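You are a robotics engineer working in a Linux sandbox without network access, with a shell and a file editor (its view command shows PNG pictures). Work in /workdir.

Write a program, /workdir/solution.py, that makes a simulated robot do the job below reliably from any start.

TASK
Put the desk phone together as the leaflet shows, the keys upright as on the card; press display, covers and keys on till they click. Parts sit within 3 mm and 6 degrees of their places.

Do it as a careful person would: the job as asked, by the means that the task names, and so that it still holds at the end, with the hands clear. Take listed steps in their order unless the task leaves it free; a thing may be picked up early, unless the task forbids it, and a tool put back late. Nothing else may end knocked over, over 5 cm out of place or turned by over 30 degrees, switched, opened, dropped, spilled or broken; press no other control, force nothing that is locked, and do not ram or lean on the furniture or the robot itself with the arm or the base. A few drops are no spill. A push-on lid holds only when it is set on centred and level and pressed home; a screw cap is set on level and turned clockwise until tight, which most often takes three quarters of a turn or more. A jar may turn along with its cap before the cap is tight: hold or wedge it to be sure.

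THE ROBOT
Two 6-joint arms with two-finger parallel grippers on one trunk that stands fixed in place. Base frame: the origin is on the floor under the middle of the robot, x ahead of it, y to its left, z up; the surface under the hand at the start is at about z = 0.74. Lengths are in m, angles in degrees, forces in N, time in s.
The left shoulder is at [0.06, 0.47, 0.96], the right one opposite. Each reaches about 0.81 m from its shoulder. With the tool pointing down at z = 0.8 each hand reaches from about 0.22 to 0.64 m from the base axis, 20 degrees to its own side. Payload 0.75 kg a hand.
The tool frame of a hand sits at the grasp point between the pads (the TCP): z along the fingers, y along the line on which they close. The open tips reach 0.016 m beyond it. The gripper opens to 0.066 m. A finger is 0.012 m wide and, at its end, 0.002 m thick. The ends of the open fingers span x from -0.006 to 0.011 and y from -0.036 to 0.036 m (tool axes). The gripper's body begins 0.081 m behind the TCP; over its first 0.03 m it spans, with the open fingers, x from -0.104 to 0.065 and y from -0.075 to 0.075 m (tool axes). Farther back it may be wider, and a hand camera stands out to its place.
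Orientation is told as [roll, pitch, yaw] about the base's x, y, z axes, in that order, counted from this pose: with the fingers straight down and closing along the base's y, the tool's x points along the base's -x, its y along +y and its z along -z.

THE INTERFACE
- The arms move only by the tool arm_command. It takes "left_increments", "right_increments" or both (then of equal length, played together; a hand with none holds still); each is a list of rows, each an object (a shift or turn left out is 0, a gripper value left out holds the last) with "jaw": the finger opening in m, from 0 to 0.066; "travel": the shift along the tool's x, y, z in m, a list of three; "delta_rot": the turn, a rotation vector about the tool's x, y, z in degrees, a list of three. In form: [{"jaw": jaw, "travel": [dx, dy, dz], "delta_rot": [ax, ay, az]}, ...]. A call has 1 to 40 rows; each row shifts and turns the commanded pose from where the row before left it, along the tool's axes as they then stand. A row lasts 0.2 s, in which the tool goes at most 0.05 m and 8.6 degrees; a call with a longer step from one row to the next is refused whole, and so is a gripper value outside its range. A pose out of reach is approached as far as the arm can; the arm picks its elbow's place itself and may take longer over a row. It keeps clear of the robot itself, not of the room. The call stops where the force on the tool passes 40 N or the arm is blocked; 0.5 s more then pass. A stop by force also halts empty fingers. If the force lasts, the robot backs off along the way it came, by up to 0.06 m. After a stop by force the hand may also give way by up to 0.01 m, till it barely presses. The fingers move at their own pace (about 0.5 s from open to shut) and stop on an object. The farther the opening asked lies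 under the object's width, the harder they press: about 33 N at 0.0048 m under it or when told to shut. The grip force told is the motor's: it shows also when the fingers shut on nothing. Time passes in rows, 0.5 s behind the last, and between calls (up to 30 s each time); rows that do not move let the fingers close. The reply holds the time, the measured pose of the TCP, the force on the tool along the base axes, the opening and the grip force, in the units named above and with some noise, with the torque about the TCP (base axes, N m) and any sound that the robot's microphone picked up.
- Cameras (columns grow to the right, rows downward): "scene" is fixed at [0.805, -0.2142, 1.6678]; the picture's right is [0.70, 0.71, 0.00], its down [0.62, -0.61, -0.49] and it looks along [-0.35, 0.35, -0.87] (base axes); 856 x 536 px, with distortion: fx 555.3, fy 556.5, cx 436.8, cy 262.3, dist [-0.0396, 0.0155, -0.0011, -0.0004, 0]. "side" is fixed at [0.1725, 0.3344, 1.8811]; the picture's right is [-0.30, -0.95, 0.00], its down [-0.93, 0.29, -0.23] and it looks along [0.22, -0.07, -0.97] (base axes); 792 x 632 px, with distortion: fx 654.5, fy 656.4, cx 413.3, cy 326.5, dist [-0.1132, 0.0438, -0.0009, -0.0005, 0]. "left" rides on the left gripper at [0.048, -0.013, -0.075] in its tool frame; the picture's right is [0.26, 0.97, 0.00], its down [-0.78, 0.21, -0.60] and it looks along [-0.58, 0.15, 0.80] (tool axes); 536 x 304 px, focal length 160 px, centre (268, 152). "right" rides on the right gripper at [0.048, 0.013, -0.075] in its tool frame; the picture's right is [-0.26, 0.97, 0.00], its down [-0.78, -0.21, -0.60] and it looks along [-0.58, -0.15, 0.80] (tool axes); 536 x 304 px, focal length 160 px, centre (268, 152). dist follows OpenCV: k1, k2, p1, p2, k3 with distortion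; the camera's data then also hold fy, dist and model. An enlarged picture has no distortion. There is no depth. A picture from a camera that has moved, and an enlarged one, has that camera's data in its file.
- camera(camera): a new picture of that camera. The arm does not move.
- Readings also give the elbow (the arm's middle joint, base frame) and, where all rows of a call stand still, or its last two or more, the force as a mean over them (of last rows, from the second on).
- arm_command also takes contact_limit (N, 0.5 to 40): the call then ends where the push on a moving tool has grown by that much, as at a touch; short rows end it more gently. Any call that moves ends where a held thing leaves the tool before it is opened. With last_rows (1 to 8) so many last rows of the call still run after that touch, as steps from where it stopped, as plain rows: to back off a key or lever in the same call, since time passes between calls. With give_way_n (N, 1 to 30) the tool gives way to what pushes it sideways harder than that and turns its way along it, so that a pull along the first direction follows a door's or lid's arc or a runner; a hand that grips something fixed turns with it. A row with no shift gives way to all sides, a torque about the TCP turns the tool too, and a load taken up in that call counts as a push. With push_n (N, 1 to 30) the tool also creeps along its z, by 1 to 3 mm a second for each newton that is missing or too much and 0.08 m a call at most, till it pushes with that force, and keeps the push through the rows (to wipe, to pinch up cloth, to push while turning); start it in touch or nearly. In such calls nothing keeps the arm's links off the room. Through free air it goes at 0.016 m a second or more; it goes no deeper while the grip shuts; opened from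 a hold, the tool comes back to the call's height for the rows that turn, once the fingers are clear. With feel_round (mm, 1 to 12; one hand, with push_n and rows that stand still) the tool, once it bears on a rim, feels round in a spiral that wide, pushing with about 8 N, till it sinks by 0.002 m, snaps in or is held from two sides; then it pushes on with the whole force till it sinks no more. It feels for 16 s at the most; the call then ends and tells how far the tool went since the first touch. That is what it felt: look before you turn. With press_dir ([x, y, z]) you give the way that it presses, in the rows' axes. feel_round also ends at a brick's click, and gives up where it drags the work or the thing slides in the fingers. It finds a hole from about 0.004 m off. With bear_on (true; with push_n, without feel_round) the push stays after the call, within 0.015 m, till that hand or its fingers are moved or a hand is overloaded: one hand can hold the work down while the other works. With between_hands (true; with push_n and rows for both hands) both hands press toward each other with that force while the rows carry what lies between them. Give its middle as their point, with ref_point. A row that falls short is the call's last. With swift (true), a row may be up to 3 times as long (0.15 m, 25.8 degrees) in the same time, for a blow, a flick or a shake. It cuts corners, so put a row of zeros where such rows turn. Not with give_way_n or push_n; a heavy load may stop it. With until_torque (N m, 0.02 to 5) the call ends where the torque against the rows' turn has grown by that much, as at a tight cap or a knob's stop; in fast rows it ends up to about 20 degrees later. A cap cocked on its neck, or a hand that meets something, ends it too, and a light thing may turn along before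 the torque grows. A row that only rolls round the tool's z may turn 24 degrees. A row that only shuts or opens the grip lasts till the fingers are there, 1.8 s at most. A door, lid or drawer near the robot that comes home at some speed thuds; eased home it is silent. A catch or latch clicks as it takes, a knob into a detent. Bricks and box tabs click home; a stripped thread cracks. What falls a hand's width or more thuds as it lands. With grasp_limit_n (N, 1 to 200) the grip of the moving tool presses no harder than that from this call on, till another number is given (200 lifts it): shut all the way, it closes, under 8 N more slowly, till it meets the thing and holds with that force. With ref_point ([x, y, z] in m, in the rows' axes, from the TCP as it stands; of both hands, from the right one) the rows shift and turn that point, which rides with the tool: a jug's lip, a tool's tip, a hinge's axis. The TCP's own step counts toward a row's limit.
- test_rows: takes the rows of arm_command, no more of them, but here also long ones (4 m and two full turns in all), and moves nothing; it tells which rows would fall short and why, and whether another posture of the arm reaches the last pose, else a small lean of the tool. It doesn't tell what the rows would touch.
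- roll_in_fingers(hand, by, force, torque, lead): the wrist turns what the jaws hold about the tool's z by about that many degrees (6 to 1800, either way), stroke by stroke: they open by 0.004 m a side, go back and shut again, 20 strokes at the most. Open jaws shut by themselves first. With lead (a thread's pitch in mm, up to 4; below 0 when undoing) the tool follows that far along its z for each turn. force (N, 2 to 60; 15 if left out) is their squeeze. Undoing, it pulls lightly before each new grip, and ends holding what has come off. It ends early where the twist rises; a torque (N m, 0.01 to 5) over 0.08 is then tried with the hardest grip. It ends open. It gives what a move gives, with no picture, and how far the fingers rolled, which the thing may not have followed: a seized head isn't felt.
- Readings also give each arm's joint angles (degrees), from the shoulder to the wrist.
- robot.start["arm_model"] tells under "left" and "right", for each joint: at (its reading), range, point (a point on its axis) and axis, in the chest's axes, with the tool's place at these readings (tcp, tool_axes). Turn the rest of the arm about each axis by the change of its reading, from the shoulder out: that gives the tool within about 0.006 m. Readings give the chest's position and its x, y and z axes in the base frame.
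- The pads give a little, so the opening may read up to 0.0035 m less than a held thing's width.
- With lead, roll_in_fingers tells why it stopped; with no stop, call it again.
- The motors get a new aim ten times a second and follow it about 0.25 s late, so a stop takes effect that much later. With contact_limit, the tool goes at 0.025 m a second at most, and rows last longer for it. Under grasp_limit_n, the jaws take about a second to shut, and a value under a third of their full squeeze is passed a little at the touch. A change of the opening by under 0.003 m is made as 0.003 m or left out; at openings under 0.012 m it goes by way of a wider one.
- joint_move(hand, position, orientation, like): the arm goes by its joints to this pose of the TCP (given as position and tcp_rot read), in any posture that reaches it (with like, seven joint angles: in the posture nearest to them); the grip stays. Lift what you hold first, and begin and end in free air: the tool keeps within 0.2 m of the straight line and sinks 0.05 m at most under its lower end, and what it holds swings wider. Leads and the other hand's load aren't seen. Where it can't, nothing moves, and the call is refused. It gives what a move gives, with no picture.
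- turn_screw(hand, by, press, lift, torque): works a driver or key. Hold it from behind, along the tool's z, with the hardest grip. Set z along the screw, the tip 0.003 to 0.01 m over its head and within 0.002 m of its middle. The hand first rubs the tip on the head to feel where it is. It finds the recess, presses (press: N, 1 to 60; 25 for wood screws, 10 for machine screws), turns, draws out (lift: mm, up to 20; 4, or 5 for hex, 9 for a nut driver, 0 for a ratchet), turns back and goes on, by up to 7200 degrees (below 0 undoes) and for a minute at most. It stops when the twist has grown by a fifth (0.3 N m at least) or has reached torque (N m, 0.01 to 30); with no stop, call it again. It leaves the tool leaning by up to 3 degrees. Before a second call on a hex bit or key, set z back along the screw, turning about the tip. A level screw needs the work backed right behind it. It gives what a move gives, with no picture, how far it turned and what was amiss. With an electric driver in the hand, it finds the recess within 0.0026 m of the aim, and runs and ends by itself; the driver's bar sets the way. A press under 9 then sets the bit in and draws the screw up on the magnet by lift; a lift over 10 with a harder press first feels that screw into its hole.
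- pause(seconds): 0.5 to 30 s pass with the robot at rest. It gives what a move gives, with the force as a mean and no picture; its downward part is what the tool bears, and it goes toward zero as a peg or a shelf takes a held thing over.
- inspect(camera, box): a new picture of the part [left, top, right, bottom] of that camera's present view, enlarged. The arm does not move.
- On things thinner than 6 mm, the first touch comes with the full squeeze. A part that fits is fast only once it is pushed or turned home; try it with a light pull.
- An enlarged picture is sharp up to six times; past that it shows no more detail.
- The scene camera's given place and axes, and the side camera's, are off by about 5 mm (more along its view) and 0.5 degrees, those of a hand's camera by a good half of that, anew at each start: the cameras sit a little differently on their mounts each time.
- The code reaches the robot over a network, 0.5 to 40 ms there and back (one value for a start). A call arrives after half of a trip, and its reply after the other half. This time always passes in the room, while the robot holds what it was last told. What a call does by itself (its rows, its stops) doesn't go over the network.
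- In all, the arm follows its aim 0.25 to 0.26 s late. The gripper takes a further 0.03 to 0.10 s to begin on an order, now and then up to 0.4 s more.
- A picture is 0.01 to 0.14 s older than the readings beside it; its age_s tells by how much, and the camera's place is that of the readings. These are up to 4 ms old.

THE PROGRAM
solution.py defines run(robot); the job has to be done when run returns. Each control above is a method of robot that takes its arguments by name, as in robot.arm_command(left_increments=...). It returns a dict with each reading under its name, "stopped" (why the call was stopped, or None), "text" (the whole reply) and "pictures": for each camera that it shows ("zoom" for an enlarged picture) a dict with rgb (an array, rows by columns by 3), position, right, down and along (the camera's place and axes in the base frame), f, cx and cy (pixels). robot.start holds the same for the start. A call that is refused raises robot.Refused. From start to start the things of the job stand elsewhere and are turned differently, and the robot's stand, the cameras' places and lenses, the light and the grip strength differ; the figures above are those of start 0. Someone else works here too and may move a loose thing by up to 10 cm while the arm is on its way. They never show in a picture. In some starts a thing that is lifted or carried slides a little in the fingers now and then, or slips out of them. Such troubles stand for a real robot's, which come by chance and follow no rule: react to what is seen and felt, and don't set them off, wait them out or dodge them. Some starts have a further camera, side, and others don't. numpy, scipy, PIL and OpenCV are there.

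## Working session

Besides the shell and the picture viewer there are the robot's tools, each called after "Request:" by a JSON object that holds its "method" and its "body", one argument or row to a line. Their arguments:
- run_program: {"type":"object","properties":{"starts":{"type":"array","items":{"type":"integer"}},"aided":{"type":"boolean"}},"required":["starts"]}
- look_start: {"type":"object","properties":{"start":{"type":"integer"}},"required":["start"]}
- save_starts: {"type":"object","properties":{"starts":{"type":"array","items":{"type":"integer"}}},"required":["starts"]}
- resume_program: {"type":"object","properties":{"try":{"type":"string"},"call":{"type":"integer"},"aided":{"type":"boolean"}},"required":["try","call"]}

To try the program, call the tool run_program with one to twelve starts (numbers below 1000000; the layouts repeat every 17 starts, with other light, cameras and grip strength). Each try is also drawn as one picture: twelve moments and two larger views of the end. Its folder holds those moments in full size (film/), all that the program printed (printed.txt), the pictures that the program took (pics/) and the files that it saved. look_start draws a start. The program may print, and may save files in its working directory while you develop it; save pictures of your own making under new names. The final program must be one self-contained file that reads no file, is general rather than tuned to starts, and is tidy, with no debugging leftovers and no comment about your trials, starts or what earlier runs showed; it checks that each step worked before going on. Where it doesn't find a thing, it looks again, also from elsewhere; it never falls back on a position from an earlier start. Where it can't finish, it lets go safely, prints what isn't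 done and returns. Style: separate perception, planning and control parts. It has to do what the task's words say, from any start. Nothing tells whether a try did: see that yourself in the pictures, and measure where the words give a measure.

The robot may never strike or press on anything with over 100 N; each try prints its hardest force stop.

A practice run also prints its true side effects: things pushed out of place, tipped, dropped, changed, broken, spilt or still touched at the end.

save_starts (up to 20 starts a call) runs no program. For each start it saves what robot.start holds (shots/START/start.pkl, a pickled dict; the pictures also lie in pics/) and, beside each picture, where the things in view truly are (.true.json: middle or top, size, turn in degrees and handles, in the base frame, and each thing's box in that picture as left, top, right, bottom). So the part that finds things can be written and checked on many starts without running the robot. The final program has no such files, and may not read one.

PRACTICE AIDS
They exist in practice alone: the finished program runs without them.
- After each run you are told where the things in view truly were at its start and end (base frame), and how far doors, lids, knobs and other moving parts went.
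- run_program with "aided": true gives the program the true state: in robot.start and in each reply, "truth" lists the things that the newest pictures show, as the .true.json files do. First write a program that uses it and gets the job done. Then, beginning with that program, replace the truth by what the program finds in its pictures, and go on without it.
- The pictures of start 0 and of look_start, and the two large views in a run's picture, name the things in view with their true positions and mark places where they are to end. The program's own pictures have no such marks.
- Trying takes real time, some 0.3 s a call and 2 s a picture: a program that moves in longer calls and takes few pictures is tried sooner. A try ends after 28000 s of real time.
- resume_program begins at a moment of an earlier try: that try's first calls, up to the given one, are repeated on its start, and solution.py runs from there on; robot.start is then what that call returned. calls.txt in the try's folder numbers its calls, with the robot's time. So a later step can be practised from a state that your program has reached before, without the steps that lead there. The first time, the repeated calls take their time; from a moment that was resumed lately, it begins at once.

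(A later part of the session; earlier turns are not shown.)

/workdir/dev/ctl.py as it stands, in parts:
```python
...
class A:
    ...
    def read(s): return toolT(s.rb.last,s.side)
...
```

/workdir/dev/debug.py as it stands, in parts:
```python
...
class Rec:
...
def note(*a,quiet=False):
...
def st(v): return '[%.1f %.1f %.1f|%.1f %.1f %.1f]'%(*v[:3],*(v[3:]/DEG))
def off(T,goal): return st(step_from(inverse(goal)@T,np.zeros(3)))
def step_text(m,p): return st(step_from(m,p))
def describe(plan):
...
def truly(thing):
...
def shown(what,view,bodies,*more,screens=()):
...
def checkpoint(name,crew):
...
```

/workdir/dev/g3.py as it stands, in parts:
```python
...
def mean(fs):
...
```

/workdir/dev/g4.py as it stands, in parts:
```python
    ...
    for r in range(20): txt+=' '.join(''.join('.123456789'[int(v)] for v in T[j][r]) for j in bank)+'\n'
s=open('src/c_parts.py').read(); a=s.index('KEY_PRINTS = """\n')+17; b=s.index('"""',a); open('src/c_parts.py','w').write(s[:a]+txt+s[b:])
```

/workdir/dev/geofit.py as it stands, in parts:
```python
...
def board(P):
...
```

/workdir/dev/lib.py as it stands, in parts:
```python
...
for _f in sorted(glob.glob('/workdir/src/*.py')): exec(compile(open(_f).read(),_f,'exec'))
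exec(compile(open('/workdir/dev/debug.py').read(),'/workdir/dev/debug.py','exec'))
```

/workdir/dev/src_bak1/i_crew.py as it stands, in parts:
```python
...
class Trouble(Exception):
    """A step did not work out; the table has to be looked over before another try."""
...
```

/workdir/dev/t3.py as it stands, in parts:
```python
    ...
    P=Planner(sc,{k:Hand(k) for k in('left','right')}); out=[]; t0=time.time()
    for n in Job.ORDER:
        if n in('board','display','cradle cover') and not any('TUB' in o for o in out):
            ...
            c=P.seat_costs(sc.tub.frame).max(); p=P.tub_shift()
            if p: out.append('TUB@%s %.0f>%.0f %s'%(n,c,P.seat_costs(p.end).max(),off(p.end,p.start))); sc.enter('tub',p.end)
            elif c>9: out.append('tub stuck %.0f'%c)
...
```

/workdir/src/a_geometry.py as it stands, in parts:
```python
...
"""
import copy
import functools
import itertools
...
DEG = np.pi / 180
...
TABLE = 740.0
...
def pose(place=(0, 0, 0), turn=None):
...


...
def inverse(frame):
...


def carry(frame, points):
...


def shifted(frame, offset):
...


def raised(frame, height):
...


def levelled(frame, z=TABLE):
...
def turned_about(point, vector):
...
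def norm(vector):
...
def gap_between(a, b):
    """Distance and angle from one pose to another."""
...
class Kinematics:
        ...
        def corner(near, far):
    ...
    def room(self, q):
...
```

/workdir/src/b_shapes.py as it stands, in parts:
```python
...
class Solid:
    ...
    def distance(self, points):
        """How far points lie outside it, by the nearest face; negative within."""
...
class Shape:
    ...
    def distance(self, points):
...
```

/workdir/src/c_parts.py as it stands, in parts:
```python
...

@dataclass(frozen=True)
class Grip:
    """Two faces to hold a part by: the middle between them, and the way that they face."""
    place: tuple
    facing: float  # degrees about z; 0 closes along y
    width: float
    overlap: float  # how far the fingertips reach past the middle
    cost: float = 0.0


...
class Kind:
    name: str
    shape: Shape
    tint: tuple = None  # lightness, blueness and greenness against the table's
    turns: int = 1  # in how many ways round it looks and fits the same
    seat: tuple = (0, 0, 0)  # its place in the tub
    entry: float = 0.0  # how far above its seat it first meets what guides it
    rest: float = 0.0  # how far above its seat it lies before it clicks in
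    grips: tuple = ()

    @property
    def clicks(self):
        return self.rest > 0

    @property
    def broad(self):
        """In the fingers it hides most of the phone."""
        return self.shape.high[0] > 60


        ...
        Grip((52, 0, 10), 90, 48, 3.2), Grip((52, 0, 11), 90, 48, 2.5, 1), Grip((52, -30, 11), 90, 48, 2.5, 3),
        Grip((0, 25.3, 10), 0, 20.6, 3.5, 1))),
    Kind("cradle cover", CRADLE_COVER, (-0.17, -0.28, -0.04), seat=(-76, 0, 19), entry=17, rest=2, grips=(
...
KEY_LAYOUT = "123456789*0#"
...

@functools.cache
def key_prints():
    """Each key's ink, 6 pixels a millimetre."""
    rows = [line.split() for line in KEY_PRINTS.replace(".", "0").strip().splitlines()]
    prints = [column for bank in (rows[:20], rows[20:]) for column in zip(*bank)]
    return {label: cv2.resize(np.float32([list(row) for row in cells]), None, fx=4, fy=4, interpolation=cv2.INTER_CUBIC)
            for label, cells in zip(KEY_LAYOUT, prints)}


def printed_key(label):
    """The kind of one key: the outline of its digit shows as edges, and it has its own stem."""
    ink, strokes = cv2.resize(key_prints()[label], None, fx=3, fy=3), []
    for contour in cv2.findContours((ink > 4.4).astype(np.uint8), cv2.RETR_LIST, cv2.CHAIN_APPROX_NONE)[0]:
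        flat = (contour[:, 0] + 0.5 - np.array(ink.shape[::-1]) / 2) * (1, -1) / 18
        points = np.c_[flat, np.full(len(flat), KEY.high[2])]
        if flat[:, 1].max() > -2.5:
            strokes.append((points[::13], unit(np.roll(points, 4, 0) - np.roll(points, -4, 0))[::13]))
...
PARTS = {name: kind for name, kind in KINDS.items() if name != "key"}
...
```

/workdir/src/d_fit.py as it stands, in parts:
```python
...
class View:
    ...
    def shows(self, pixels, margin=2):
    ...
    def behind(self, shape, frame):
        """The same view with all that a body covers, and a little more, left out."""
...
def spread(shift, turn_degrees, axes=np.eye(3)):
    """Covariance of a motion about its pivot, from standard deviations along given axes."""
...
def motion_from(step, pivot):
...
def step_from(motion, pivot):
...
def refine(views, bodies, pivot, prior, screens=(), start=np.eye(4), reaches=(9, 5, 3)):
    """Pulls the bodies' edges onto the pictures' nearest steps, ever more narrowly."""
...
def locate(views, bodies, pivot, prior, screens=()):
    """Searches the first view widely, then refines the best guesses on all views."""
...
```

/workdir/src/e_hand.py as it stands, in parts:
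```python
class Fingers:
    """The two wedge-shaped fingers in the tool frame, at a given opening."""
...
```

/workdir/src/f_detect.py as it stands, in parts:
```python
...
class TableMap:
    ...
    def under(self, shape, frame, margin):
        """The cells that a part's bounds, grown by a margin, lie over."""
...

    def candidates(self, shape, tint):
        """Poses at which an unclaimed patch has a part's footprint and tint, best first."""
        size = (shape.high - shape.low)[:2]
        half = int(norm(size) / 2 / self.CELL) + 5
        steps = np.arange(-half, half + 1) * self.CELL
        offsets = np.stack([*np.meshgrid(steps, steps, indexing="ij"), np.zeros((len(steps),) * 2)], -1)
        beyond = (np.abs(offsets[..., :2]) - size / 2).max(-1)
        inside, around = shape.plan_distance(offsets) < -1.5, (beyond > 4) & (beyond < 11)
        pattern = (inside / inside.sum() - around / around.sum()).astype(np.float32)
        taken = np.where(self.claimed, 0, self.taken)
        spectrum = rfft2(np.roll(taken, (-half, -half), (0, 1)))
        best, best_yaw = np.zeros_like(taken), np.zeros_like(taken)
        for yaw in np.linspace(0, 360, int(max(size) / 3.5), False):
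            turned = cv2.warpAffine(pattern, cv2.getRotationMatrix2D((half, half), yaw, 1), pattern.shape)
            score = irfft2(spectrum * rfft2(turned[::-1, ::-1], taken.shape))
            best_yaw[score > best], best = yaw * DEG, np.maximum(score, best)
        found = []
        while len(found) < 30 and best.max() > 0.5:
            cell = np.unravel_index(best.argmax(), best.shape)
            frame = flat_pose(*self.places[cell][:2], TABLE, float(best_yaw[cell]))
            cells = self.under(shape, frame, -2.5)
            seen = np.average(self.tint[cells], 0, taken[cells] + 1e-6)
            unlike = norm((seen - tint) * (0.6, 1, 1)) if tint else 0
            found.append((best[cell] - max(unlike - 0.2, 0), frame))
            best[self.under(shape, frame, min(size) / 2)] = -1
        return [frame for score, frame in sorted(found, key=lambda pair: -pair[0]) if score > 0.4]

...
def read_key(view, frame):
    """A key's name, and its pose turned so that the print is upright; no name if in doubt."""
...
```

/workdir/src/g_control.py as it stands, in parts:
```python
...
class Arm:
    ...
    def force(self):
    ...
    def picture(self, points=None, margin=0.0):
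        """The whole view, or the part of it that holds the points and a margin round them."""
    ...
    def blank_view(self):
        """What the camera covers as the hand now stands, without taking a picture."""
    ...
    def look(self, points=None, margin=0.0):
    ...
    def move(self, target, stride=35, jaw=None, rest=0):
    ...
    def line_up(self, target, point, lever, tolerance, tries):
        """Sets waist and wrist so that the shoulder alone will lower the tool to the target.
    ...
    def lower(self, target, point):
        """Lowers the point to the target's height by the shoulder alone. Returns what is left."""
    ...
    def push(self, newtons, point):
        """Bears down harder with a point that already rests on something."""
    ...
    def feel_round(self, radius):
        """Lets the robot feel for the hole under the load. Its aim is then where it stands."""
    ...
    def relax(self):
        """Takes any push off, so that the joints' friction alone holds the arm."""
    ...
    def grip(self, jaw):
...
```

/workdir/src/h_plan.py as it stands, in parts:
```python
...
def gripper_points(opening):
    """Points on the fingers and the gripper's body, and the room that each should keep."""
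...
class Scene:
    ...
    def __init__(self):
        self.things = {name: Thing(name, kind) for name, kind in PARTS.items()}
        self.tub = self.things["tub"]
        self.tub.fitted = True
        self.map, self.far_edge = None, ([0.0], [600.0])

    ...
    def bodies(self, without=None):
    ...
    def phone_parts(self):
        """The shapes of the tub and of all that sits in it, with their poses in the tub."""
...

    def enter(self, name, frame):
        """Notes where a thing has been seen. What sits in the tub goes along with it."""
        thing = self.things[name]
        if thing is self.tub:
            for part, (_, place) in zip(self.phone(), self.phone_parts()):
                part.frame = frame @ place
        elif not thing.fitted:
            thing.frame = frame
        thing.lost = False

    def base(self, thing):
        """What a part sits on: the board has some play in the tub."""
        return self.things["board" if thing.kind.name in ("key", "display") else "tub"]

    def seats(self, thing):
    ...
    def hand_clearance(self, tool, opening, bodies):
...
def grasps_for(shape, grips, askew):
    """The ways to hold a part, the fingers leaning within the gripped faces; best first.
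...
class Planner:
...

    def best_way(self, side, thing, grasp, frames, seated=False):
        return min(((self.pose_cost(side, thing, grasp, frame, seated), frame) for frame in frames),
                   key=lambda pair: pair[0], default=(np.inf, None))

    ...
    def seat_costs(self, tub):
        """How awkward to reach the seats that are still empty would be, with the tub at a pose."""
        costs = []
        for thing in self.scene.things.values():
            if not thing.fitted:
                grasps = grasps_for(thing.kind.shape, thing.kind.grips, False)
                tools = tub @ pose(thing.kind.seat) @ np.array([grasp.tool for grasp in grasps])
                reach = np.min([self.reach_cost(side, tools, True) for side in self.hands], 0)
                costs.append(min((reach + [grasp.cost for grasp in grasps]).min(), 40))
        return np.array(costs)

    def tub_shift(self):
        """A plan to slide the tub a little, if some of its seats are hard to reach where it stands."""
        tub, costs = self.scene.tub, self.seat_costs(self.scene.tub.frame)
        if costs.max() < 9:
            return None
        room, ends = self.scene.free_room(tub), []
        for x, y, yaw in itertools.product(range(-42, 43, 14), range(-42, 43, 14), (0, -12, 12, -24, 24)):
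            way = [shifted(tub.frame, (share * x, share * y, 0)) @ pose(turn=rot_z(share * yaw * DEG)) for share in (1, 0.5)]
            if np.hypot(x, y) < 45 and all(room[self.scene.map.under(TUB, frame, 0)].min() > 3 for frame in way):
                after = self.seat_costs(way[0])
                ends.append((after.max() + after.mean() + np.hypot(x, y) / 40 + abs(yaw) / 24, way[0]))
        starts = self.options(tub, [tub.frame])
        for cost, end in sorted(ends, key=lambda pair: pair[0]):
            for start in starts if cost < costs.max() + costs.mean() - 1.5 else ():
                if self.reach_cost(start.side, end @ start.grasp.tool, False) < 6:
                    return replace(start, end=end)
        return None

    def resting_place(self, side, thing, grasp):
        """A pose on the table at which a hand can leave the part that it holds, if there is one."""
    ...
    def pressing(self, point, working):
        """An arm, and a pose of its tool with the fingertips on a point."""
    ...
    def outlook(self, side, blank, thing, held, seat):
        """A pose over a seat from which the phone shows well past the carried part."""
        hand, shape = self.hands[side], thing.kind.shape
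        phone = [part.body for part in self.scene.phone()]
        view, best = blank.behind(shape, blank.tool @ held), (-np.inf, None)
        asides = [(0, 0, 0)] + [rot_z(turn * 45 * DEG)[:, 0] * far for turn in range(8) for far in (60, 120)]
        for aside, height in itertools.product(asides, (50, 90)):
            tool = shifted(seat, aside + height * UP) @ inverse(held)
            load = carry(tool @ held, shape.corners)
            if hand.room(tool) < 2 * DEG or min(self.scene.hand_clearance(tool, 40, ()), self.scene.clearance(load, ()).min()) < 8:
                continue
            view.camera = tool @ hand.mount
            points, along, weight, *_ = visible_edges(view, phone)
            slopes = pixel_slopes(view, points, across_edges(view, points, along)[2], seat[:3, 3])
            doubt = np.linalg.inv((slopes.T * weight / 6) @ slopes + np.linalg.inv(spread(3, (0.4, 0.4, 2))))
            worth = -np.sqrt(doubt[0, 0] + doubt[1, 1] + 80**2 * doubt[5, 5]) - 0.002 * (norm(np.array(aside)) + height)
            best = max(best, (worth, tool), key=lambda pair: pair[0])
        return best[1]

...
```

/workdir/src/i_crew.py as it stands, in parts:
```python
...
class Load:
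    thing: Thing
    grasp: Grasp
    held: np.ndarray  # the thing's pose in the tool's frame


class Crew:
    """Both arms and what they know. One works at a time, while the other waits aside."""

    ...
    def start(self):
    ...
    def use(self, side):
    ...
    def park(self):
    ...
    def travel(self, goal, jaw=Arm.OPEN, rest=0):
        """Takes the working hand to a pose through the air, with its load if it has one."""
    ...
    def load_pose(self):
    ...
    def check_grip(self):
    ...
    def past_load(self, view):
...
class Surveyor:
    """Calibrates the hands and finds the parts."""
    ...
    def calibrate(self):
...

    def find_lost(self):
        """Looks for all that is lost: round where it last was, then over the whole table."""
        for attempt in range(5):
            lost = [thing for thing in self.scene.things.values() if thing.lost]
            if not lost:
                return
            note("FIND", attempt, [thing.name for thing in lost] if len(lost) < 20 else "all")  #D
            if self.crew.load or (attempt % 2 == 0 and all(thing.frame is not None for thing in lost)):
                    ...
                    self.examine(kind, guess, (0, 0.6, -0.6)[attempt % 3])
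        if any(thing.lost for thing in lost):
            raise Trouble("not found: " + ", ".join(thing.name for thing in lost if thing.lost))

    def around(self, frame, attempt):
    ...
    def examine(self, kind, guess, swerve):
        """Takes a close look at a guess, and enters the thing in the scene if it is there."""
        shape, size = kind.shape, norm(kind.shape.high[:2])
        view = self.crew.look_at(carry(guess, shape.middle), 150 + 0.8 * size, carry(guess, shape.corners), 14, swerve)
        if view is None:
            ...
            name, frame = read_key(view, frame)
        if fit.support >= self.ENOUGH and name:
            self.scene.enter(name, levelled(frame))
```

View /workdir/start0/pics/000_scene.png

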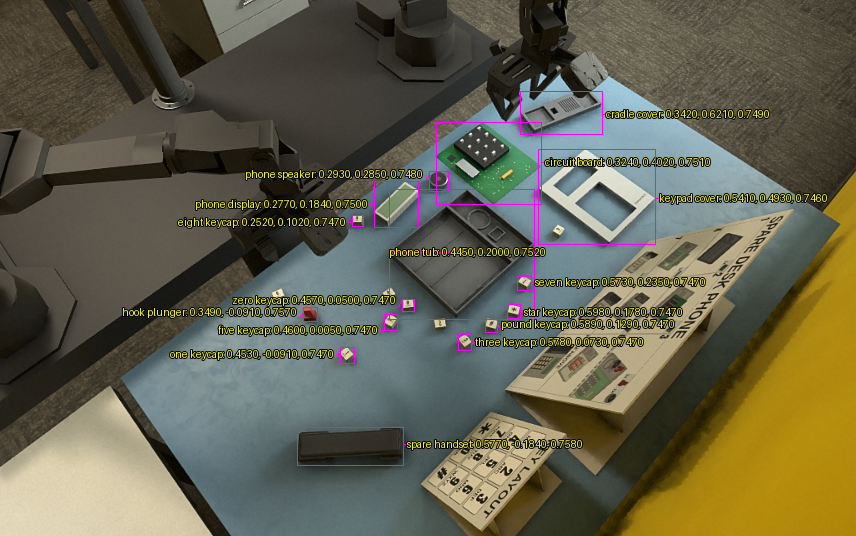

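```bash
cd /workdir; grep -E "PLAN|sunk|felt|press|push|SEAT|TROUBLE|!|FIND|set down|lined|down" runs/018_start14/log.txt | cut -c1-150 | head -120; echo; grep -E "SEAT|pushes" runs/018_start1/log.txt | cut -c1-150 | tail -28
```

```text
30 FIND 0 all
112 PLAN board left home cost 6.1 w22 lean 0 at [392. 511.] yaw -94
135   sunk [-1.0 -1.2 0.3|0.2 -0.1 0.1] highest 0.8 
135   pressed False [-1.0 -1.2 0.3|0.2 -0.1 0.1]
140 SEAT board 0.81 [-0.5 -0.6 0.6|0.1 -0.2 -0.2] 
140 PLAN speaker left home cost 6.6 w38 lean 10 at [378.  34.] yaw 150
161   lined up 0.60 [-0.5 0.6 4.7|0.3 0.1 -0.2]
162     down [0.2 -0.7 1.7|0.0 0.1 -0.3]
164   sunk [0.4 0.6 -0.2|0.2 -0.0 0.3] highest -0.1 
164   pressed False [0.4 0.6 -0.2|0.2 -0.0 0.3]
169 SEAT speaker 0.76 [0.4 -0.3 -1.8|-0.0 0.3 0.0] 
169 PLAN plunger left home cost 4.2 w9 lean 0 at [348.  89.] yaw 75
190   lined up 1.08 [-1.2 -1.5 7.3|-1.1 0.4 0.0]
191     down [0.1 1.6 1.3|-0.3 0.0 -0.0]
193   sunk [-0.2 0.1 0.3|-0.3 -1.0 0.1] highest 0.6 
193   pressed False [-0.2 0.1 0.3|-0.3 -1.0 0.1]
198 SEAT plunger 0.74 [-0.4 -0.6 0.8|-0.7 -0.1 0.9] 
198 PLAN display left home cost 6.4 w36 lean 0 at [333. 167.] yaw -131
215   lined up 0.23 [-0.5 -0.4 7.2|-0.2 0.1 0.0]
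216     down [-0.1 0.6 5.4|0.1 0.0 0.1]
217     down [0.1 0.6 0.7|0.1 -0.1 0.2]
219   sunk [-0.4 -0.7 0.2|-0.3 -0.3 0.1] highest 0.5 
223   ! heard: snap
223   pushes 4 [ 1.9 -2.8 21.5]
223   pressed True [0.0 -0.3 -0.8|-0.4 0.1 0.0]
228 SEAT display 0.85 [-0.5 -0.0 0.2|0.2 0.5 0.2] 
228 PLAN cradle cover left home cost 6.2 w58 lean 0 at [451. 695.] yaw 16
246   lined up 0.42 [0.8 2.3 22.6|0.6 0.0 0.1]
247     down [-1.0 0.8 16.5|-0.1 0.1 -0.0]
248     down [0.6 -0.1 10.9|-0.0 0.0 -0.2]
249     down [0.5 0.6 5.2|0.2 -0.3 -0.0]
250     down [0.6 0.7 2.6|0.3 0.0 -0.1]
252   sunk [0.5 1.1 2.4|1.7 -0.1 -0.1] highest 5.0 
262   lined up 0.39 [-0.0 0.2 17.9|0.5 0.1 -0.1]
263     down [-0.7 -1.6 13.3|-0.1 0.2 -0.1]
264     down [-2.1 -0.7 7.1|-0.3 0.2 0.3]
265     down [0.6 0.7 2.7|-0.1 -0.0 -0.0]
267   sunk [1.0 2.0 1.7|1.2 -0.0 -0.2] highest 3.6 
269   ! heard: snap
269   pushes 2 [ 3.2 -0.7 17.7]
269   pressed True [0.4 1.7 0.6|1.4 -0.0 -0.2]
274 SEAT cradle cover 0.81 [0.4 1.0 1.1|0.9 -0.1 -0.4] 
274 PLAN keypad cover left home cost 6.6 w48 lean -10 at [607. 513.] yaw -12
291   lined up 0.43 [0.2 0.2 8.9|0.7 -0.7 -0.3]
292     down [0.9 -0.1 5.4|0.8 -0.5 -0.1]
293     down [0.6 0.8 3.6|0.4 -0.3 -0.3]
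294     down [0.6 1.2 1.3|0.1 -0.2 -0.2]
296   sunk [0.6 1.5 1.8|1.7 0.1 -0.0] highest 4.6 
308   lined up 3.31 [2.7 -1.8 8.5|0.5 -1.1 -0.1]
309     down [1.4 -3.9 5.7|0.1 -0.8 0.3]
310     down [0.9 0.1 2.1|-0.0 -0.1 -0.1]
312   sunk [0.3 0.5 1.0|0.1 0.3 -0.3] highest 1.6 
318   pushes 6 [ 2.2 -2.7 27.5]
318   pressed False [-0.3 0.5 -0.8|0.3 -0.1 -0.3]
323 SEAT keypad cover 0.84 [-0.7 -0.1 0.4|0.9 -1.0 -0.7] 
323 PLAN key 1 left home cost 6.5 w16 lean 10 at [310. 373.] yaw 18
344   lined up 0.68 [0.4 0.5 8.0|1.0 -0.4 0.2]
345     down [-0.1 -0.1 6.4|0.8 -0.5 0.3]
346     down [-0.0 0.1 1.6|0.1 -0.1 -0.1]
348   sunk [1.1 2.6 2.0|0.4 0.4 -0.1] highest 2.1 
351   ! heard: snap
351   pushes 3 [ 1.9  0.2 19.9]
351   pressed True [0.8 2.7 1.1|0.5 0.5 -0.1]
356 SEAT key 1 0.85 [0.8 0.4 3.6|-0.2 0.2 -0.0] 
356 TROUBLE no way to take the key 2
356 TROUBLE no way to take the key 2
356 TROUBLE no way to take the key 2
356 PLAN key 3 left home cost 12.3 w19 lean -20 at [507.  30.] yaw -21
379   lined up 1.53 [1.2 1.7 8.9|0.4 -0.2 -0.3]
380     down [0.5 1.0 8.5|0.1 -0.1 -0.1]
381     down [-0.7 -0.1 4.4|-0.0 0.1 0.2]
382     down [0.3 1.0 1.7|0.3 -0.2 0.1]
384   sunk [0.3 2.1 2.0|1.3 -0.1 0.0] highest 2.2 
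386   ! heard: snap
386   pushes 2 [ 7.  -1.  17.3]
386   pressed True [-0.1 2.3 0.4|1.3 -0.1 -0.2]
391 SEAT key 3 0.77 [0.2 1.3 2.0|0.3 0.2 0.4] 
391 PLAN key 4 right [306.  61.] cost 19.1 w19 lean -28 at [525. -29.] yaw 77
407 set down left 1.8 [-1.2 0.9 -0.2|-0.0 -0.1 -0.0]
410 PLAN key 4 left home cost 5.4 w19 lean 0 at [307.  60.] yaw -90
430   lined up 0.34 [1.0 1.0 11.3|-0.4 0.2 0.0]
431     down [1.2 0.7 7.9|-0.6 0.3 0.1]
432     down [-0.5 0.2 6.0|0.3 -0.2 -0.1]
433     down [-0.5 0.2 1.4|0.0 -0.0 -0.1]
435   sunk [-0.2 0.9 0.8|0.6 0.0 -0.1] highest 0.9 
437   ! heard: snap
437   pushes 2 [-4.8  2.3 14.2]
437   pressed True [-0.4 1.6 -0.3|0.7 0.1 -0.1]
442 SEAT key 4 0.86 [0.7 0.8 2.1|0.7 0.4 -0.1] 
442 PLAN key 5 left home cost 5.7 w16 lean 0 at [412. 110.] yaw -72
463   lined up 1.39 [-1.1 -0.6 8.2|0.5 -0.2 0.3]
464     down [-1.1 -0.5 8.1|0.5 -0.3 -0.3]
465     down [-0.2 0.4 3.4|-0.1 0.0 0.1]
466     down [0.3 1.7 1.2|0.2 -0.1 -0.0]
467   ! heard: snap
468   sunk [-0.0 1.4 0.6|0.2 0.5 0.2] highest 0.7 
474   pushes 6 [11.3 -5.5 26. ]
474   pressed False [-0.5 1.3 -0.3|0.7 0.2 0.5]
479 SEAT key 5 0.85 [1.0 0.7 3.1|-0.1 0.6 0.4] 
479 PLAN key 6 left home cost 12.2 w16 lean -28 at [585.  84.] yaw -30
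500   lined up 0.29 [0.4 0.8 9.7|-1.3 1.1 0.7]
501     down [-0.2 0.7 8.5|-1.4 1.4 0.7]
503   sunk [0.9 1.6 8.5|0.4 -1.5 0.4] highest 8.8 
512   lined up 0.19 [0.8 0.9 11.2|1.5 -1.1 -0.3]
513     down [0.2 -0.6 10.4|1.1 -1.0 -0.4]
515   sunk [1.0 1.2 9.8|0.3 -2.4 0.0] highest 10.2 
516   ! stopped in row 2 (left hand): it sank and bears again, or is held from two sides; the commanded pose is now the measured one
517   felt [2.8 2.3 2.5|0.3 -4.8 -0.1] highest 3.4 
520   ! heard: snap
520   pushes 3 [ 7.  -5.6 13.4]
520   pressed True [2.2 2.2 1.3|0.5 -4.7 -0.4]
525 SEAT key 6 0.78 [0.8 0.8 1.4|-0.2 1.0 0.3] 
525 PLAN key 7 left home cost 11.2 w16 lean 20 at [689. 369.] yaw 140
544   lined up 0.22 [1.3 1.6 12.6|0.5 -0.5 0.1]
545     down [1.0 1.5 12.1|0.4 -0.3 0.2]
547   sunk [1.2 1.4 11.5|0.4 -0.4 -0.1] highest 11.6 
557   lined up 0.31 [1.3 1.1 12.1|0.8 -0.8 -0.4]
558     down [1.3 1.1 12.1|0.8 -0.9 -0.3]
560   sunk [0.9 1.1 15.3|0.2 -0.8 0.3] highest 15.4 
561   ! heard: snap

255 SEAT cradle cover 0.75 [1.0 -1.4 4.5|-1.8 0.7 0.1] 
300   pushes 6 [ 6.9 -5.5 32.4]
305 SEAT keypad cover 0.84 [1.0 0.1 0.2|0.0 -1.0 0.6] 
329   pushes 1 [ 0.3  0.5 18.1]
334 SEAT key 1 0.75 [-0.4 0.1 3.0|0.0 0.0 0.3] 
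360   pushes 1 [ 1.5 -0.4 16.4]
365 SEAT key 2 0.74 [-1.0 -0.2 2.7|-0.2 -0.4 0.5] 
392   pushes 1 [ 1.5  0.5 15.3]
397 SEAT key 3 0.85 [0.9 0.4 3.9|-0.1 0.5 0.3] 
423   pushes 2 [-2.8  2.  20.9]
428 SEAT key 4 0.8 [-0.1 -0.5 3.0|0.7 -0.0 -0.1] 
473   pushes 6 [ 7.6 -5.7 21.9]
478 SEAT key 5 0.85 [-0.1 -0.2 2.4|1.0 0.0 0.2] 
518   pushes 2 [ 1.1  1.1 17.5]
523 SEAT key 6 0.78 [-0.7 0.1 1.9|0.1 -1.0 0.2] 
567   pushes 6 [ 7.9 -7.8 28.7]
572 SEAT key 7 0.84 [-0.1 -0.0 1.8|-0.4 0.0 -0.1] 
600   pushes 1 [-3.1  1.3 16.6]
605 SEAT key 8 0.82 [-0.2 -0.0 2.1|0.4 -0.0 0.2] 
643   pushes 2 [ 1.6 -0.6 16. ]
648 SEAT key 9 0.8 [-0.8 0.1 1.3|0.3 -0.9 0.1] 
687   pushes 6 [ 8.9 -6.7 20.7]
692 SEAT key * 0.84 [0.7 -0.6 2.3|1.0 0.3 0.6] 
716   pushes 2 [ 1.8 -3.5 11.4]
721 SEAT key 0 0.86 [-0.6 0.4 2.1|-0.0 0.0 0.6] 
774   pushes 1 [-2.7  1.8 19. ]
779 SEAT key # 0.83 [-0.9 0.9 1.7|-0.7 0.2 0.0] 
824 SEAT handset 0.78 [0.7 1.0 -4.3|-0.1 -0.7 -0.5] 
```

```bash
cd /workdir; time python3 dev/t3.py 7 14 6 8
```

```text
7 8s TUB@board 12>5 [-0.2 -14.0 0.0|0.0 0.0 24.0] boar:l20/20 keyp:NONE 3:r0/17>l20/9 5:l-43/27>l10/8 8:r10/18>l-10/8
14 5s 
6 7s 1:r-50K/37>l0/5
8 9s plun:l-50/25 1:l-43K/32>l0/6 3:l-36/23>l0/7 5:r20/18>l0/7
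real	0m30.364s
user	0m30.194s
sys	0m0.136s
```

```bash
cd /workdir; mkdir -p dev/src_bak2; cp src/*.py dev/src_bak2/
python3 - <<'E'
import re
def sub(f,a,b,n=1):
    s=open(f).read(); assert s.count(a)>=1,(f,a); open(f,'w').write(s.replace(a,b) if n==0 else s.replace(a,b,n))
f='src/c_parts.py'
sub(f,'''    grips: tuple = ()

    @property
    def clicks''','''    grips: tuple = ()
    press_at: tuple = (0, 0)  # where on its top a fingertip presses it home

    @property
    def size(self):
        return norm(self.shape.high[:2])

    @property
    def clicks''')
sub(f,"Grip((0, 25.3, 10), 0, 20.6, 3.5, 1))),","Grip((0, 25.3, 10), 0, 20.6, 3.5, 1)), press_at=(0, 23)),")
s=open(f).read()
s+='''ORDER = ("board", "speaker", "plunger", "display", "cradle cover", "keypad cover",
         *(f"key {label}" for label in KEY_LAYOUT), "handset")
'''
open(f,'w').write(s)

f='src/h_plan.py'
sub(f,'''    def enter(self, name, frame):
        """Notes where a thing has been seen. What sits in the tub goes along with it."""
        thing = self.things[name]
        if thing is self.tub:
            for part, (_, place) in zip(self.phone(), self.phone_parts()):
                part.frame = frame @ place
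        elif not thing.fitted:
            thing.frame = frame
        thing.lost = False

    def base(self, thing):
        """What a part sits on: the board has some play in the tub."""
        return self.things["board" if thing.kind.name in ("key", "display") else "tub"]
''','''    def enter(self, thing, frame):
        """Notes where a thing has been seen. What sits on it goes along."""
        for rider in self.phone():
            if rider is not thing and thing in (self.tub, self.carrier(rider)):
                rider.frame = frame @ inverse(thing.frame) @ rider.frame
        thing.frame, thing.lost = frame, False

    def base(self, thing):
        """What a part sits on."""
        return self.board if thing.kind.name in ("key", "display") else self.tub

    def carrier(self, thing):
        """What a fitted part is one body with: the board has some play in the tub."""
        return thing if thing is self.board else self.base(thing)
''')
sub(f,'''        self.tub = self.things["tub"]
''','''        self.tub, self.board = self.things["tub"], self.things["board"]
''')
sub(f,'''@dataclass
class Plan:''','''@functools.cache
def seat_grasps(name):
    """The grasps that have room at a part's seat, among the parts that are fitted before it."""
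    kind = PARTS[name]
    earlier = [PARTS[other] for other in ("tub", *ORDER[:ORDER.index(name)])]

    def has_room(grasp):
        points, margins = gripper_points(round(grasp.span + 3))
        points = carry(grasp.tool, points) + kind.seat
        return all((other.shape.distance(points - other.seat) - margins).min() > -0.5 for other in earlier)

    return [grasp for grasp in grasps_for(kind.shape, kind.grips, False) if has_room(grasp)]


@dataclass
class Plan:''')
sub(f,'''                grasps = grasps_for(thing.kind.shape, thing.kind.grips, False)
                tools = tub''','''                grasps = seat_grasps(thing.name)
                tools = tub''')
sub(f,"range(-42, 43, 14), range(-42, 43, 14), (0, -12, 12, -24, 24)","range(-36, 37, 12), range(-36, 37, 12), (0, -10, 10, -20, 20)")
sub(f,"np.hypot(x, y) < 45","np.hypot(x, y) < 39")
sub(f,"view, best = blank.behind(shape, blank.tool @ held), (-np.inf, None)","view, best = blank.behind(shape, blank.tool @ held), (-np.inf, raised(seat, 50) @ inverse(held))")

f='src/f_detect.py'
sub(f,'''    def candidates(self, shape, tint):''','''    def block(self, shape, frame):
        cells = self.under(shape, frame, 15)
        self.taken[cells], self.claimed[cells] = 1, False

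    def candidates(self, shape, tint):''')

f='src/i_crew.py'
sub(f,'''    def find_lost(self):
        """Looks for all that is lost: round where it last was, then over the whole table."""
        for attempt in range(5):
            lost = [thing for thing in self.scene.things.values() if thing.lost]
            if not lost:
                return
''','''    def find(self, things):
        """Looks for those of the things that are lost: round where they were, then everywhere."""
        for attempt in range(5):
            lost = [thing for thing in things if thing.lost]
            if not lost:
                return
''')
sub(f,'''        if any(thing.lost for thing in lost):
            raise Trouble("not found: " + ", ".join(thing.name for thing in lost if thing.lost))
''','')
sub(f,'''        shape, size = kind.shape, norm(kind.shape.high[:2])
''','''        shape, size = kind.shape, kind.size
''')
sub(f,'''        if fit.support >= self.ENOUGH and name:
            self.scene.enter(name, levelled(frame))''','''        if fit.support >= self.ENOUGH and name and (name == "tub" or not self.scene.things[name].fitted):
            self.scene.enter(self.scene.things[name], levelled(frame))''')
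E
cat > src/j_work.py <<'E'


class Handler:
    """Takes parts up and sets them down, guided by the working hand's camera."""

    SQUEEZE = 6.0

    def __init__(self, crew):
        self.crew, self.scene, self.planner = crew, crew.scene, crew.planner

    def see_lying(self, thing, frame, doubt):
        """Where a part truly lies that is expected at a pose."""
        kind = thing.kind
        view = self.crew.arm.look(carry(frame, kind.shape.corners), 3 * doubt + 2)
        prior = spread((doubt, doubt, 1.3), (0.4, 0.4, min(doubt, 100 / kind.size)))
        fit = locate([view], [(kind.shape, frame)], carry(frame, kind.shape.middle), prior, self.scene.bodies(thing))
        shown("lying " + thing.name, view, [(kind.shape, fit.motion @ frame)], round(fit.support, 2), off(fit.motion @ frame, frame))  #D
        frame = fit.motion @ frame
        thing.lost = fit.support < Surveyor.ENOUGH - 0.05
        if not thing.lost and kind.name == "key" and doubt > 2:
            name, upright = read_key(view, frame)
            upside_down = gap_between(upright, frame)[1] > 1 and kind.turns == 1
            thing.lost = name is not None and (name != thing.name or upside_down)
        if thing.lost:
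            raise Trouble(f"the {thing.name} is not where it was")
        return frame

    def see_held(self, view, doubt):
        """Finds how the load sits in the fingers, in which it may have slid. Tells if it did."""
        self.crew.check_grip()
        load, tool = self.crew.load, view.tool
        shape = load.thing.kind.shape
        prior = spread((doubt, 0.5, doubt), (0.8, 2 * doubt, 0.8), tool)
        fit = locate([view], [(shape, tool @ load.held)], carry(tool, Fingers.TIP), prior)
        held = inverse(tool) @ fit.motion @ tool @ load.held
        shown("held " + load.thing.name, view, [(shape, tool @ held)], round(fit.support, 2), off(held, load.held))  #D
        if fit.support >= Surveyor.ENOUGH:
            load.held = held
        return fit.support >= Surveyor.ENOUGH

    def look_at_load(self, doubt):
        corners = carry(self.crew.load_pose(), self.crew.load.thing.kind.shape.corners)
        return any(self.see_held(self.crew.arm.look(corners, 6 + 2 * wide), wide) for wide in (doubt, 7))

    def take(self, thing, plan):
        """Grips a part. Returns no load if it lies so differently that a new plan is due."""
        arm, grasp = self.crew.use(plan.side), plan.grasp
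        over = carry(plan.start, thing.kind.shape.corners)[:, 2].max() - carry(plan.start @ grasp.tool, Fingers.TIP)[2]
        opening = self.planner.opening(thing, grasp, plan.start, 3)
        self.crew.travel(raised(plan.start @ grasp.tool, max(over + 28, 42)))
        frame = self.see_lying(thing, plan.start, 4)
        correction = levelled(frame) @ inverse(levelled(plan.start))
        self.scene.enter(thing, correction @ thing.frame)
        if gap_between(frame, plan.start)[0] > 8:
            return None
        arm.move(raised(frame @ grasp.tool, over + 7), 15, opening)
        target = self.see_lying(thing, frame, 1.5) @ grasp.tool
        arm.move(raised(target, 3.5), 8)
        miss = arm.line_up(target, Fingers.TIP, 30, 0.9, 3)
        if arm.lower(target, Fingers.TIP) > 1:
            arm.lower(target, Fingers.TIP)
        error = step_from(inverse(arm.tool()) @ target, Fingers.TIP)
        gap = arm.grip(grasp.width - self.SQUEEZE)
        note("grip", thing.name, "open", opening, "miss %.1f" % miss, error[:3], error[3:] / DEG, "gap %.1f" % gap)  #D
        if not grasp.width - 4 < gap < grasp.span + 2:
            self.let_go(opening)
            raise Trouble(f"the {thing.name} was not gripped")
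        return Load(thing, grasp, motion_from(error * (1, 0, 1, 0, 1, 0), Fingers.TIP) @ inverse(grasp.tool))

    def pick(self, thing, plan):
        self.crew.load = self.take(thing, plan)
        if self.crew.load:
            self.move_load(raised(self.crew.load_pose(), 22), 12)
        return self.crew.load

    def let_go(self, opening):
        arm = self.crew.arm
        arm.relax()
        arm.grip(opening)
        self.crew.load = None
        arm.move(raised(arm.tool(), 35), 15)

    def carry_to(self, frame):
        self.crew.travel(frame @ inverse(self.crew.load.held))

    def move_load(self, frame, stride):
        self.crew.arm.move(frame @ inverse(self.crew.load.held), stride)
        self.crew.check_grip()

    def set_down(self, frame):
        """Leaves the load on the table. One that is not seen in the fingers is looked for anew."""
        arm, load = self.crew.arm, self.crew.load
        self.carry_to(raised(frame, 20))
        seen = not load.grasp.askew and self.look_at_load(3)
        self.move_load(raised(frame, 3), 10)
        left = arm.lower(raised(frame, -2) @ inverse(load.held), load.held[:3, 3])
        note("set down", "left %.1f" % left, off(self.crew.load_pose(), frame))  #D
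        if seen and left > 7:
            self.scene.map.block(load.thing.kind.shape, frame)
            self.move_load(raised(frame, 40), 10)
            raise Trouble(f"something lies where the {load.thing.name} was to be set down")
        load.thing.frame, load.thing.lost = levelled(self.crew.load_pose()), not seen
        self.let_go(self.planner.opening(load.thing, load.grasp, load.thing.frame, 3))

    def put_away(self):
        """Frees the hand by leaving its load on a clear spot."""
        load = self.crew.load
        frame = self.planner.resting_place(self.crew.working, load.thing, load.present_grasp())
        self.set_down(load.thing.frame if frame is None else frame)

    def slide_tub(self, plan):
        note("PLAN tub", plan.side, off(plan.end, plan.start), describe(plan))  #D
        tub = self.scene.tub
        load = self.take(tub, plan)
        if load:
            arm = self.crew.arm
            arm.move(plan.end @ inverse(levelled(tub.frame)) @ arm.tool(), 6)
            self.scene.enter(tub, plan.end)
            self.let_go(self.planner.opening(tub, plan.grasp, plan.end, 3))
            tub.lost = True


class Fitter(Handler):
    """Brings parts to their seats in the phone and presses them home."""

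    PLAY = spread((0.7, 0.7, 0.1), (0.05, 0.05, 0.4))  # of the board in the tub
    HARDEST_PUSH = 31.0

    # ---- seeing ----

    def see_phone(self, view, thing, home, doubt, screens=()):
        """Finds the phone near where it was thought to be. Returns a part's seat as it shows."""
        scene, view = self.scene, self.crew.past_load(view)
        pivot, phone = (scene.base(thing).frame @ home)[:3, 3], scene.phone()
        fit = locate([view], [part.body for part in phone], pivot, spread((doubt, doubt, 1.2), (0.4, 0.4, doubt / 3)), screens)
        shown("phone", view, [(p.kind.shape, fit.motion @ p.frame) for p in phone], round(fit.support, 2), int(fit.samples), step_text(fit.motion, pivot), screens=screens)  #D
        if fit.support < 0.45:
            scene.tub.lost = True
            raise Trouble("the phone is not where it was")
        seen = {}
        for carrier in {scene.carrier(part) for part in phone}:
            mine, others = ([(part.kind.shape, fit.motion @ part.frame) for part in phone
                             if (scene.carrier(part) is carrier) == own] for own in (True, False))
            own = refine([view], mine, pivot, self.PLAY, [*others, *screens], reaches=(5, 3))
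            note("    group", carrier.name, round(own.support, 2), int(own.samples), step_text(own.motion, pivot))  #D
            seen[carrier] = own.motion @ fit.motion @ carrier.frame
        scene.enter(scene.tub, levelled(seen[scene.tub]))
        if scene.board in seen:
            seat = pose(scene.board.kind.seat)
            play = step_from(inverse(seen[scene.tub] @ seat) @ seen[scene.board], np.zeros(3))
            most = np.array([1.2, 1.2, 0, 0, 0, 0.8 * DEG])
            scene.enter(scene.board, scene.tub.frame @ seat @ motion_from(np.clip(play, -most, most), np.zeros(3)))
            note("    play", st(play))  #D
        return seen[scene.base(thing)] @ home

    def see_from_afar(self, home):
        """Finds the seat from where the load is clear of the phone, wherever that may have been put."""
        crew, thing = self.crew, self.crew.load.thing
        seat = self.scene.base(thing).frame @ home
        if thing.kind.broad:
            crew.travel(self.planner.outlook(crew.working, crew.arm.blank_view(), thing, crew.load.held, seat))
        else:
            self.carry_to(raised(seat, TABLE + 54 - seat[2, 3]))
        if not self.look_at_load(3):
            raise Trouble(f"the {thing.name} does not show in the fingers")
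        near = carry(seat, thing.kind.shape.corners)
        view = crew.arm.look(self.scene.tub.corners, 15) if thing.kind.broad else crew.arm.look(near, 65)
        seat = self.see_phone(view, thing, home, 4)
        if not self.planner.can_seat(crew.working, thing, crew.load.present_grasp(), seat):
            raise Trouble(f"the {thing.name} can't be fitted as it is held")
        return seat

    def see_close(self, home):
        """Sees the load and its seat in one picture."""
        crew, thing = self.crew, self.crew.load.thing
        frames = self.scene.base(thing).frame @ home, crew.load_pose()
        view = crew.arm.look(np.vstack([carry(frame, thing.kind.shape.corners) for frame in frames]), 26)
        if not self.see_held(view, 1.2):
            self.look_at_load(3)
        return self.see_phone(view, thing, home, 1.5)

    def height_over(self, seat):
        """How far the load is above its seat, by its middle or, less strictly, by its highest corner."""
        kind = self.crew.load.thing.kind
        heights = (carry(self.crew.load_pose(), kind.shape.corners) - carry(seat, kind.shape.corners))[:, 2]
        return max(heights.mean(), heights.max() - 0.025 * kind.size)

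    def is_seated(self, thing, home, clicked):
        """Looks at a part that has been let go. If it is not in its seat, notes where it is."""
        arm, shape = self.crew.arm, thing.kind.shape
        arm.move(raised(arm.tool(), 25 + 0.5 * thing.kind.size), jaw=Arm.OPEN, rest=1)
        view = arm.look(thing.corners, 35)
        seat = self.see_phone(view, thing, home, 3, [thing.body])
        others = [other.body for other in self.scene.phone() if other is not thing]
        for doubt in (1.5, 6):
            fit = locate([view], [(shape, seat)], carry(seat, shape.middle), spread(doubt, doubt), others)
            shown("SEAT " + thing.name, view, [(shape, fit.motion @ seat)], round(fit.support, 2), off(fit.motion @ seat, seat), truly(thing), screens=others)  #D
            if fit.support >= Surveyor.ENOUGH:
                break
        astray = inverse(seat) @ fit.motion @ seat
        miss = step_from(astray, shape.middle)
        seated = clicked or fit.support >= Surveyor.ENOUGH and norm(miss[:2]) < 2.8 and miss[2] < 5.5 and norm(miss[3:]) < 5 * DEG
        thing.frame = self.scene.base(thing).frame @ home @ (np.eye(4) if seated else astray)
        thing.lost = not seated and fit.support < Surveyor.ENOUGH
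        return seated

    # ---- fitting ----

    def insert(self, thing, home):
        """Puts the load into its seat, which is given in the frame of what it sits on."""
        crew, kind, clicks = self.crew, thing.kind, self.crew.link.clicks

        def clicked():
            return kind.clicks and crew.link.clicks > clicks

        def down():
            self.look_at_load(1.5)
            note("  sunk", off(crew.load_pose(), seat), "height %.1f" % self.height_over(seat), truly(thing))  #D
            return clicked() or self.height_over(seat) < kind.rest + 2

        for attempt in range(5):
            seat = self.corner_in(home, attempt) if thing is self.scene.board else self.sink_in(home)
            if down():
                break
            if kind.name != "cradle cover" or self.height_over(seat) < 10:
                note("  feel")  #D
                crew.arm.feel_round(4)
                if down():
                    break
            crew.arm.relax()
            if clicked():
                break
            self.move_load(raised(crew.load_pose(), kind.entry + 10), 8)
        else:
            raise Trouble(f"the {thing.name} does not go in")
        if kind.clicks:
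            self.press(crew.load.held[:3, 3], clicked)
        thing.frame = self.scene.base(thing).frame @ home
        self.let_go(self.planner.opening(thing, crew.load.present_grasp(), thing.frame, 1.5))
        if not self.is_seated(thing, home, clicked()):
            raise Trouble(f"the {thing.name} is not in its seat")
        for _ in range(3):
            if kind.clicks and not clicked():
                self.press_with_fingertips(thing, home, clicked)
        if kind.clicks and not clicked():
            raise Trouble(f"the {thing.name} does not click in")
        thing.fitted = True

    def sink_in(self, home):
        """Lines the load up over its seat and lowers it as far as it goes. Returns the seat."""
        arm, load = self.crew.arm, self.crew.load
        kind, seat = load.thing.kind, self.see_from_afar(home)
        if kind.broad:
            self.carry_to(raised(seat, kind.entry + 4.5))
        else:
            self.move_load(raised(seat, kind.entry + 4), 12)
        seat = self.see_close(home)
        target, point = seat @ inverse(load.held), load.held[:3, 3]
        miss = arm.line_up(raised(target, kind.entry), point, max(0.7 * kind.size, 25), 0.45, 6)
        note("  lined up %.2f" % miss, off(self.crew.load_pose(), seat))  #D
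        arm.lower(raised(target, kind.entry - 3), point)
        height, before = (self.crew.load_pose() - seat)[2, 3], np.inf
        while height > 0.5 and before - height > 1.5:
            note("    down", off(self.crew.load_pose(), seat))  #D
            self.move_load(raised(seat, max(height - 5, -2)), 5)
            height, before = (self.crew.load_pose() - seat)[2, 3], height
        return seat

    def corner_in(self, home, attempt):
        """Dips one corner of the load into the bay, slides it home there and lets the rest down."""
        crew, kind, seat = self.crew, self.crew.load.thing.kind, self.see_from_afar(home)
        half, hand = kind.shape.high[:2], crew.arm.hand

        def cornered(sign, back, depth, slant):
            turn = slant * 9 / (2 * half - 10) * sign
            dipped = turned_about(np.r_[sign * half, 0], (-turn[1], turn[0], 0))
            return seat @ shifted(dipped, np.r_[-sign * back, kind.entry - depth])

        signs = sorted(np.array([(1, 1), (1, -1), (-1, 1), (-1, -1)]),
                       key=lambda sign: -hand.room(cornered(sign, 0, 0, 1) @ inverse(crew.load.held)))
        sign = signs[attempt % 2]
        self.carry_to(cornered(sign, 10, -5, 1))
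        for back, depth, slant in ((8, 4.5, 1), (2, 4.5, 1), (-3.5, 4.5, 1), (-4.5, 6, 0.5), (-5, 7, 0),
                                   (-2.5, kind.entry - 5, 0), (-2.5, kind.entry + 1, 0)):
            self.move_load(cornered(sign, back, depth, slant), 4)
        return seat

    def press(self, point, clicked):
        """Bears down ever harder with a point of the tool till the part clicks."""
        arm = self.crew.arm
        for count in range(10):
            if clicked() or (count > 2 and arm.force()[2] > self.HARDEST_PUSH) or not arm.push(4.5, point):
                break
        note("  pushes", count, arm.force(), clicked())  #D

    def press_with_fingertips(self, thing, home, clicked):
        crew, kind = self.crew, thing.kind
        spot = np.r_[kind.press_at, kind.shape.high[2] + kind.rest]
        planned = carry(thing.frame, spot)
        side, tool = self.planner.pressing(planned, crew.working)
        arm = crew.use(side)
        crew.travel(raised(tool, 35), rest=1)
        seat = self.see_phone(arm.look(thing.corners, 40), thing, home, 3, [thing.body])
        tool = shifted(tool, carry(seat, spot) - planned)
        arm.grip(0)
        arm.move(raised(tool, 5), 10)
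        arm.line_up(tool, Fingers.TIP, 20, 0.8, 3)
        left = arm.lower(raised(tool, -2), Fingers.TIP)
        note("  fingertips", side, "left %.1f" % left, off(arm.tool(), tool))  #D
        self.press(Fingers.TIP, clicked)
        arm.relax()
        arm.move(raised(arm.tool(), 35), 12)
        thing.frame = self.scene.base(thing).frame @ home
E
cat > src/k_run.py <<'E'


class Job:
    """Goes through the leaflet's steps, and looks the table over whenever one goes wrong."""

    TRIES = 5  # for each part

    def __init__(self, robot):
        self.crew = Crew(robot)
        self.scene, self.planner = self.crew.scene, self.crew.planner
        self.surveyor, self.fitter = Surveyor(self.crew), Fitter(self.crew)

    def prepare(self):
        self.crew.start()
        self.surveyor.calibrate()
        self.surveyor.find(self.scene.things.values())
        checkpoint("survey", self.crew)  #D

    def look_for(self, thing):
        self.surveyor.find([thing])
        if thing.lost:
            raise Trouble(f"the {thing.name} is not to be found")

    def install(self, thing):
        """Takes a part to its seat, by way of another spot if it has to be gripped anew."""
        self.look_for(self.scene.tub)
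        if self.crew.load:
            self.fitter.put_away()
        shift = self.planner.tub_shift()
        if shift:
            self.fitter.slide_tub(shift)
            self.look_for(self.scene.tub)
        for _ in range(5):
            self.look_for(thing)
            plan = self.planner.plan(thing)
            if plan.side is None:
                raise Trouble(f"there is no way to take the {thing.name}")
            note("PLAN", thing.name, plan.side, "home" if plan.home else plan.end[:2, 3], "cost %.1f" % plan.cost, describe(plan))  #D
            if self.fitter.pick(thing, plan):
                if plan.home:
                    return self.fitter.insert(thing, inverse(self.scene.base(thing).frame) @ plan.end)
                self.fitter.set_down(plan.end)
        raise Trouble(f"the {thing.name} did not get to its place")

    def assemble(self):
        """Fits all parts in order; only a key that gives trouble waits for the other keys."""
        todo = [self.scene.things[name] for name in ORDER if not self.scene.things[name].fitted]
        failures = dict.fromkeys(todo, 0)
        while todo:
            thing = todo.pop(0)
            try:
                self.install(thing)
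                checkpoint(thing.name, self.crew)  #D
            except Trouble as trouble:
                note("TROUBLE", trouble)  #D
                checkpoint("trouble%d" % sum(failures.values()), self.crew)  #D
                print(f"Setback with the {thing.name}: {trouble}")
                failures[thing] += 1
                is_key = thing.kind.name == "key"
                if failures[thing] < self.TRIES:
                    todo.insert(-1 if is_key and failures[thing] > 1 else 0, thing)
                elif not is_key:
                    raise

    def finish(self):
        """Leaves the hands empty and clear of the table."""
        for step in (self.fitter.put_away, self.fitter.put_away):
            if self.crew.load:
                with contextlib.suppress(Trouble):
                    step()
        with contextlib.suppress(Trouble):
            self.crew.park()
        left = [name for name in ORDER if not self.scene.things[name].fitted]
        print("Not fitted: " + ", ".join(left) if left else "The phone is put together.")


def run(robot):
    robot = Rec(robot)  #D
    job = Job(robot)
    try:
        job.prepare()
        job.assemble()
    except Trouble as trouble:
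        print("Giving up:", trouble)
    job.finish()
    summary(job)  #D
E
python3 - <<'E'
def sub(f,a,b,n=1):
    s=open(f).read(); assert s.count(a)>=1,(f,a); open(f,'w').write(s.replace(a,b,n))
import os; os.chdir('/workdir')
sub('src/a_geometry.py','import copy\n','import contextlib\nimport copy\n')
sub('src/i_crew.py','''    held: np.ndarray  # the thing's pose in the tool's frame
''','''    held: np.ndarray  # the thing's pose in the tool's frame

    def present_grasp(self):
        return replace(self.grasp, tool=inverse(self.held))
''')
sub('src/h_plan.py','''    def best_way(self''','''    def can_seat(self, side, thing, grasp, seat):
        """Whether a part that may have slid in the fingers can still be brought to its seat."""
        tool = seat @ grasp.tool
        clear = self.scene.hand_clearance(tool, grasp.span, self.scene.bodies(thing))
        return self.hands[side].room(tool) > 0.5 * DEG and clear > -2.5

    def best_way(self''')
sub('dev/t3.py',"Job.ORDER","ORDER"); sub('dev/t3.py',"sc.enter('tub',p.end)","sc.enter(sc.tub,p.end)")
open('dev/debug.py','a').write('''
def summary(job):
    r=Rec.now; L=open('log.txt').read()
    print('calls',r.n,'t=%.0f'%r.t,'feel',L.count('  feel'),'fingertips',L.count('  fingertips'),'relays',L.count('set down'),'cpu %.0f'%time.process_time())
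''')
E
time python3 dev/t3.py 7 14 
```

```text
7 9s TUB@board 12>5 [-12.4 -23.8 0.0|0.0 0.0 10.0] keyp:l-28/18 5:l-43/26>l10/7
14 4s 
real	0m13.038s
user	0m12.747s
sys	0m0.172s
```

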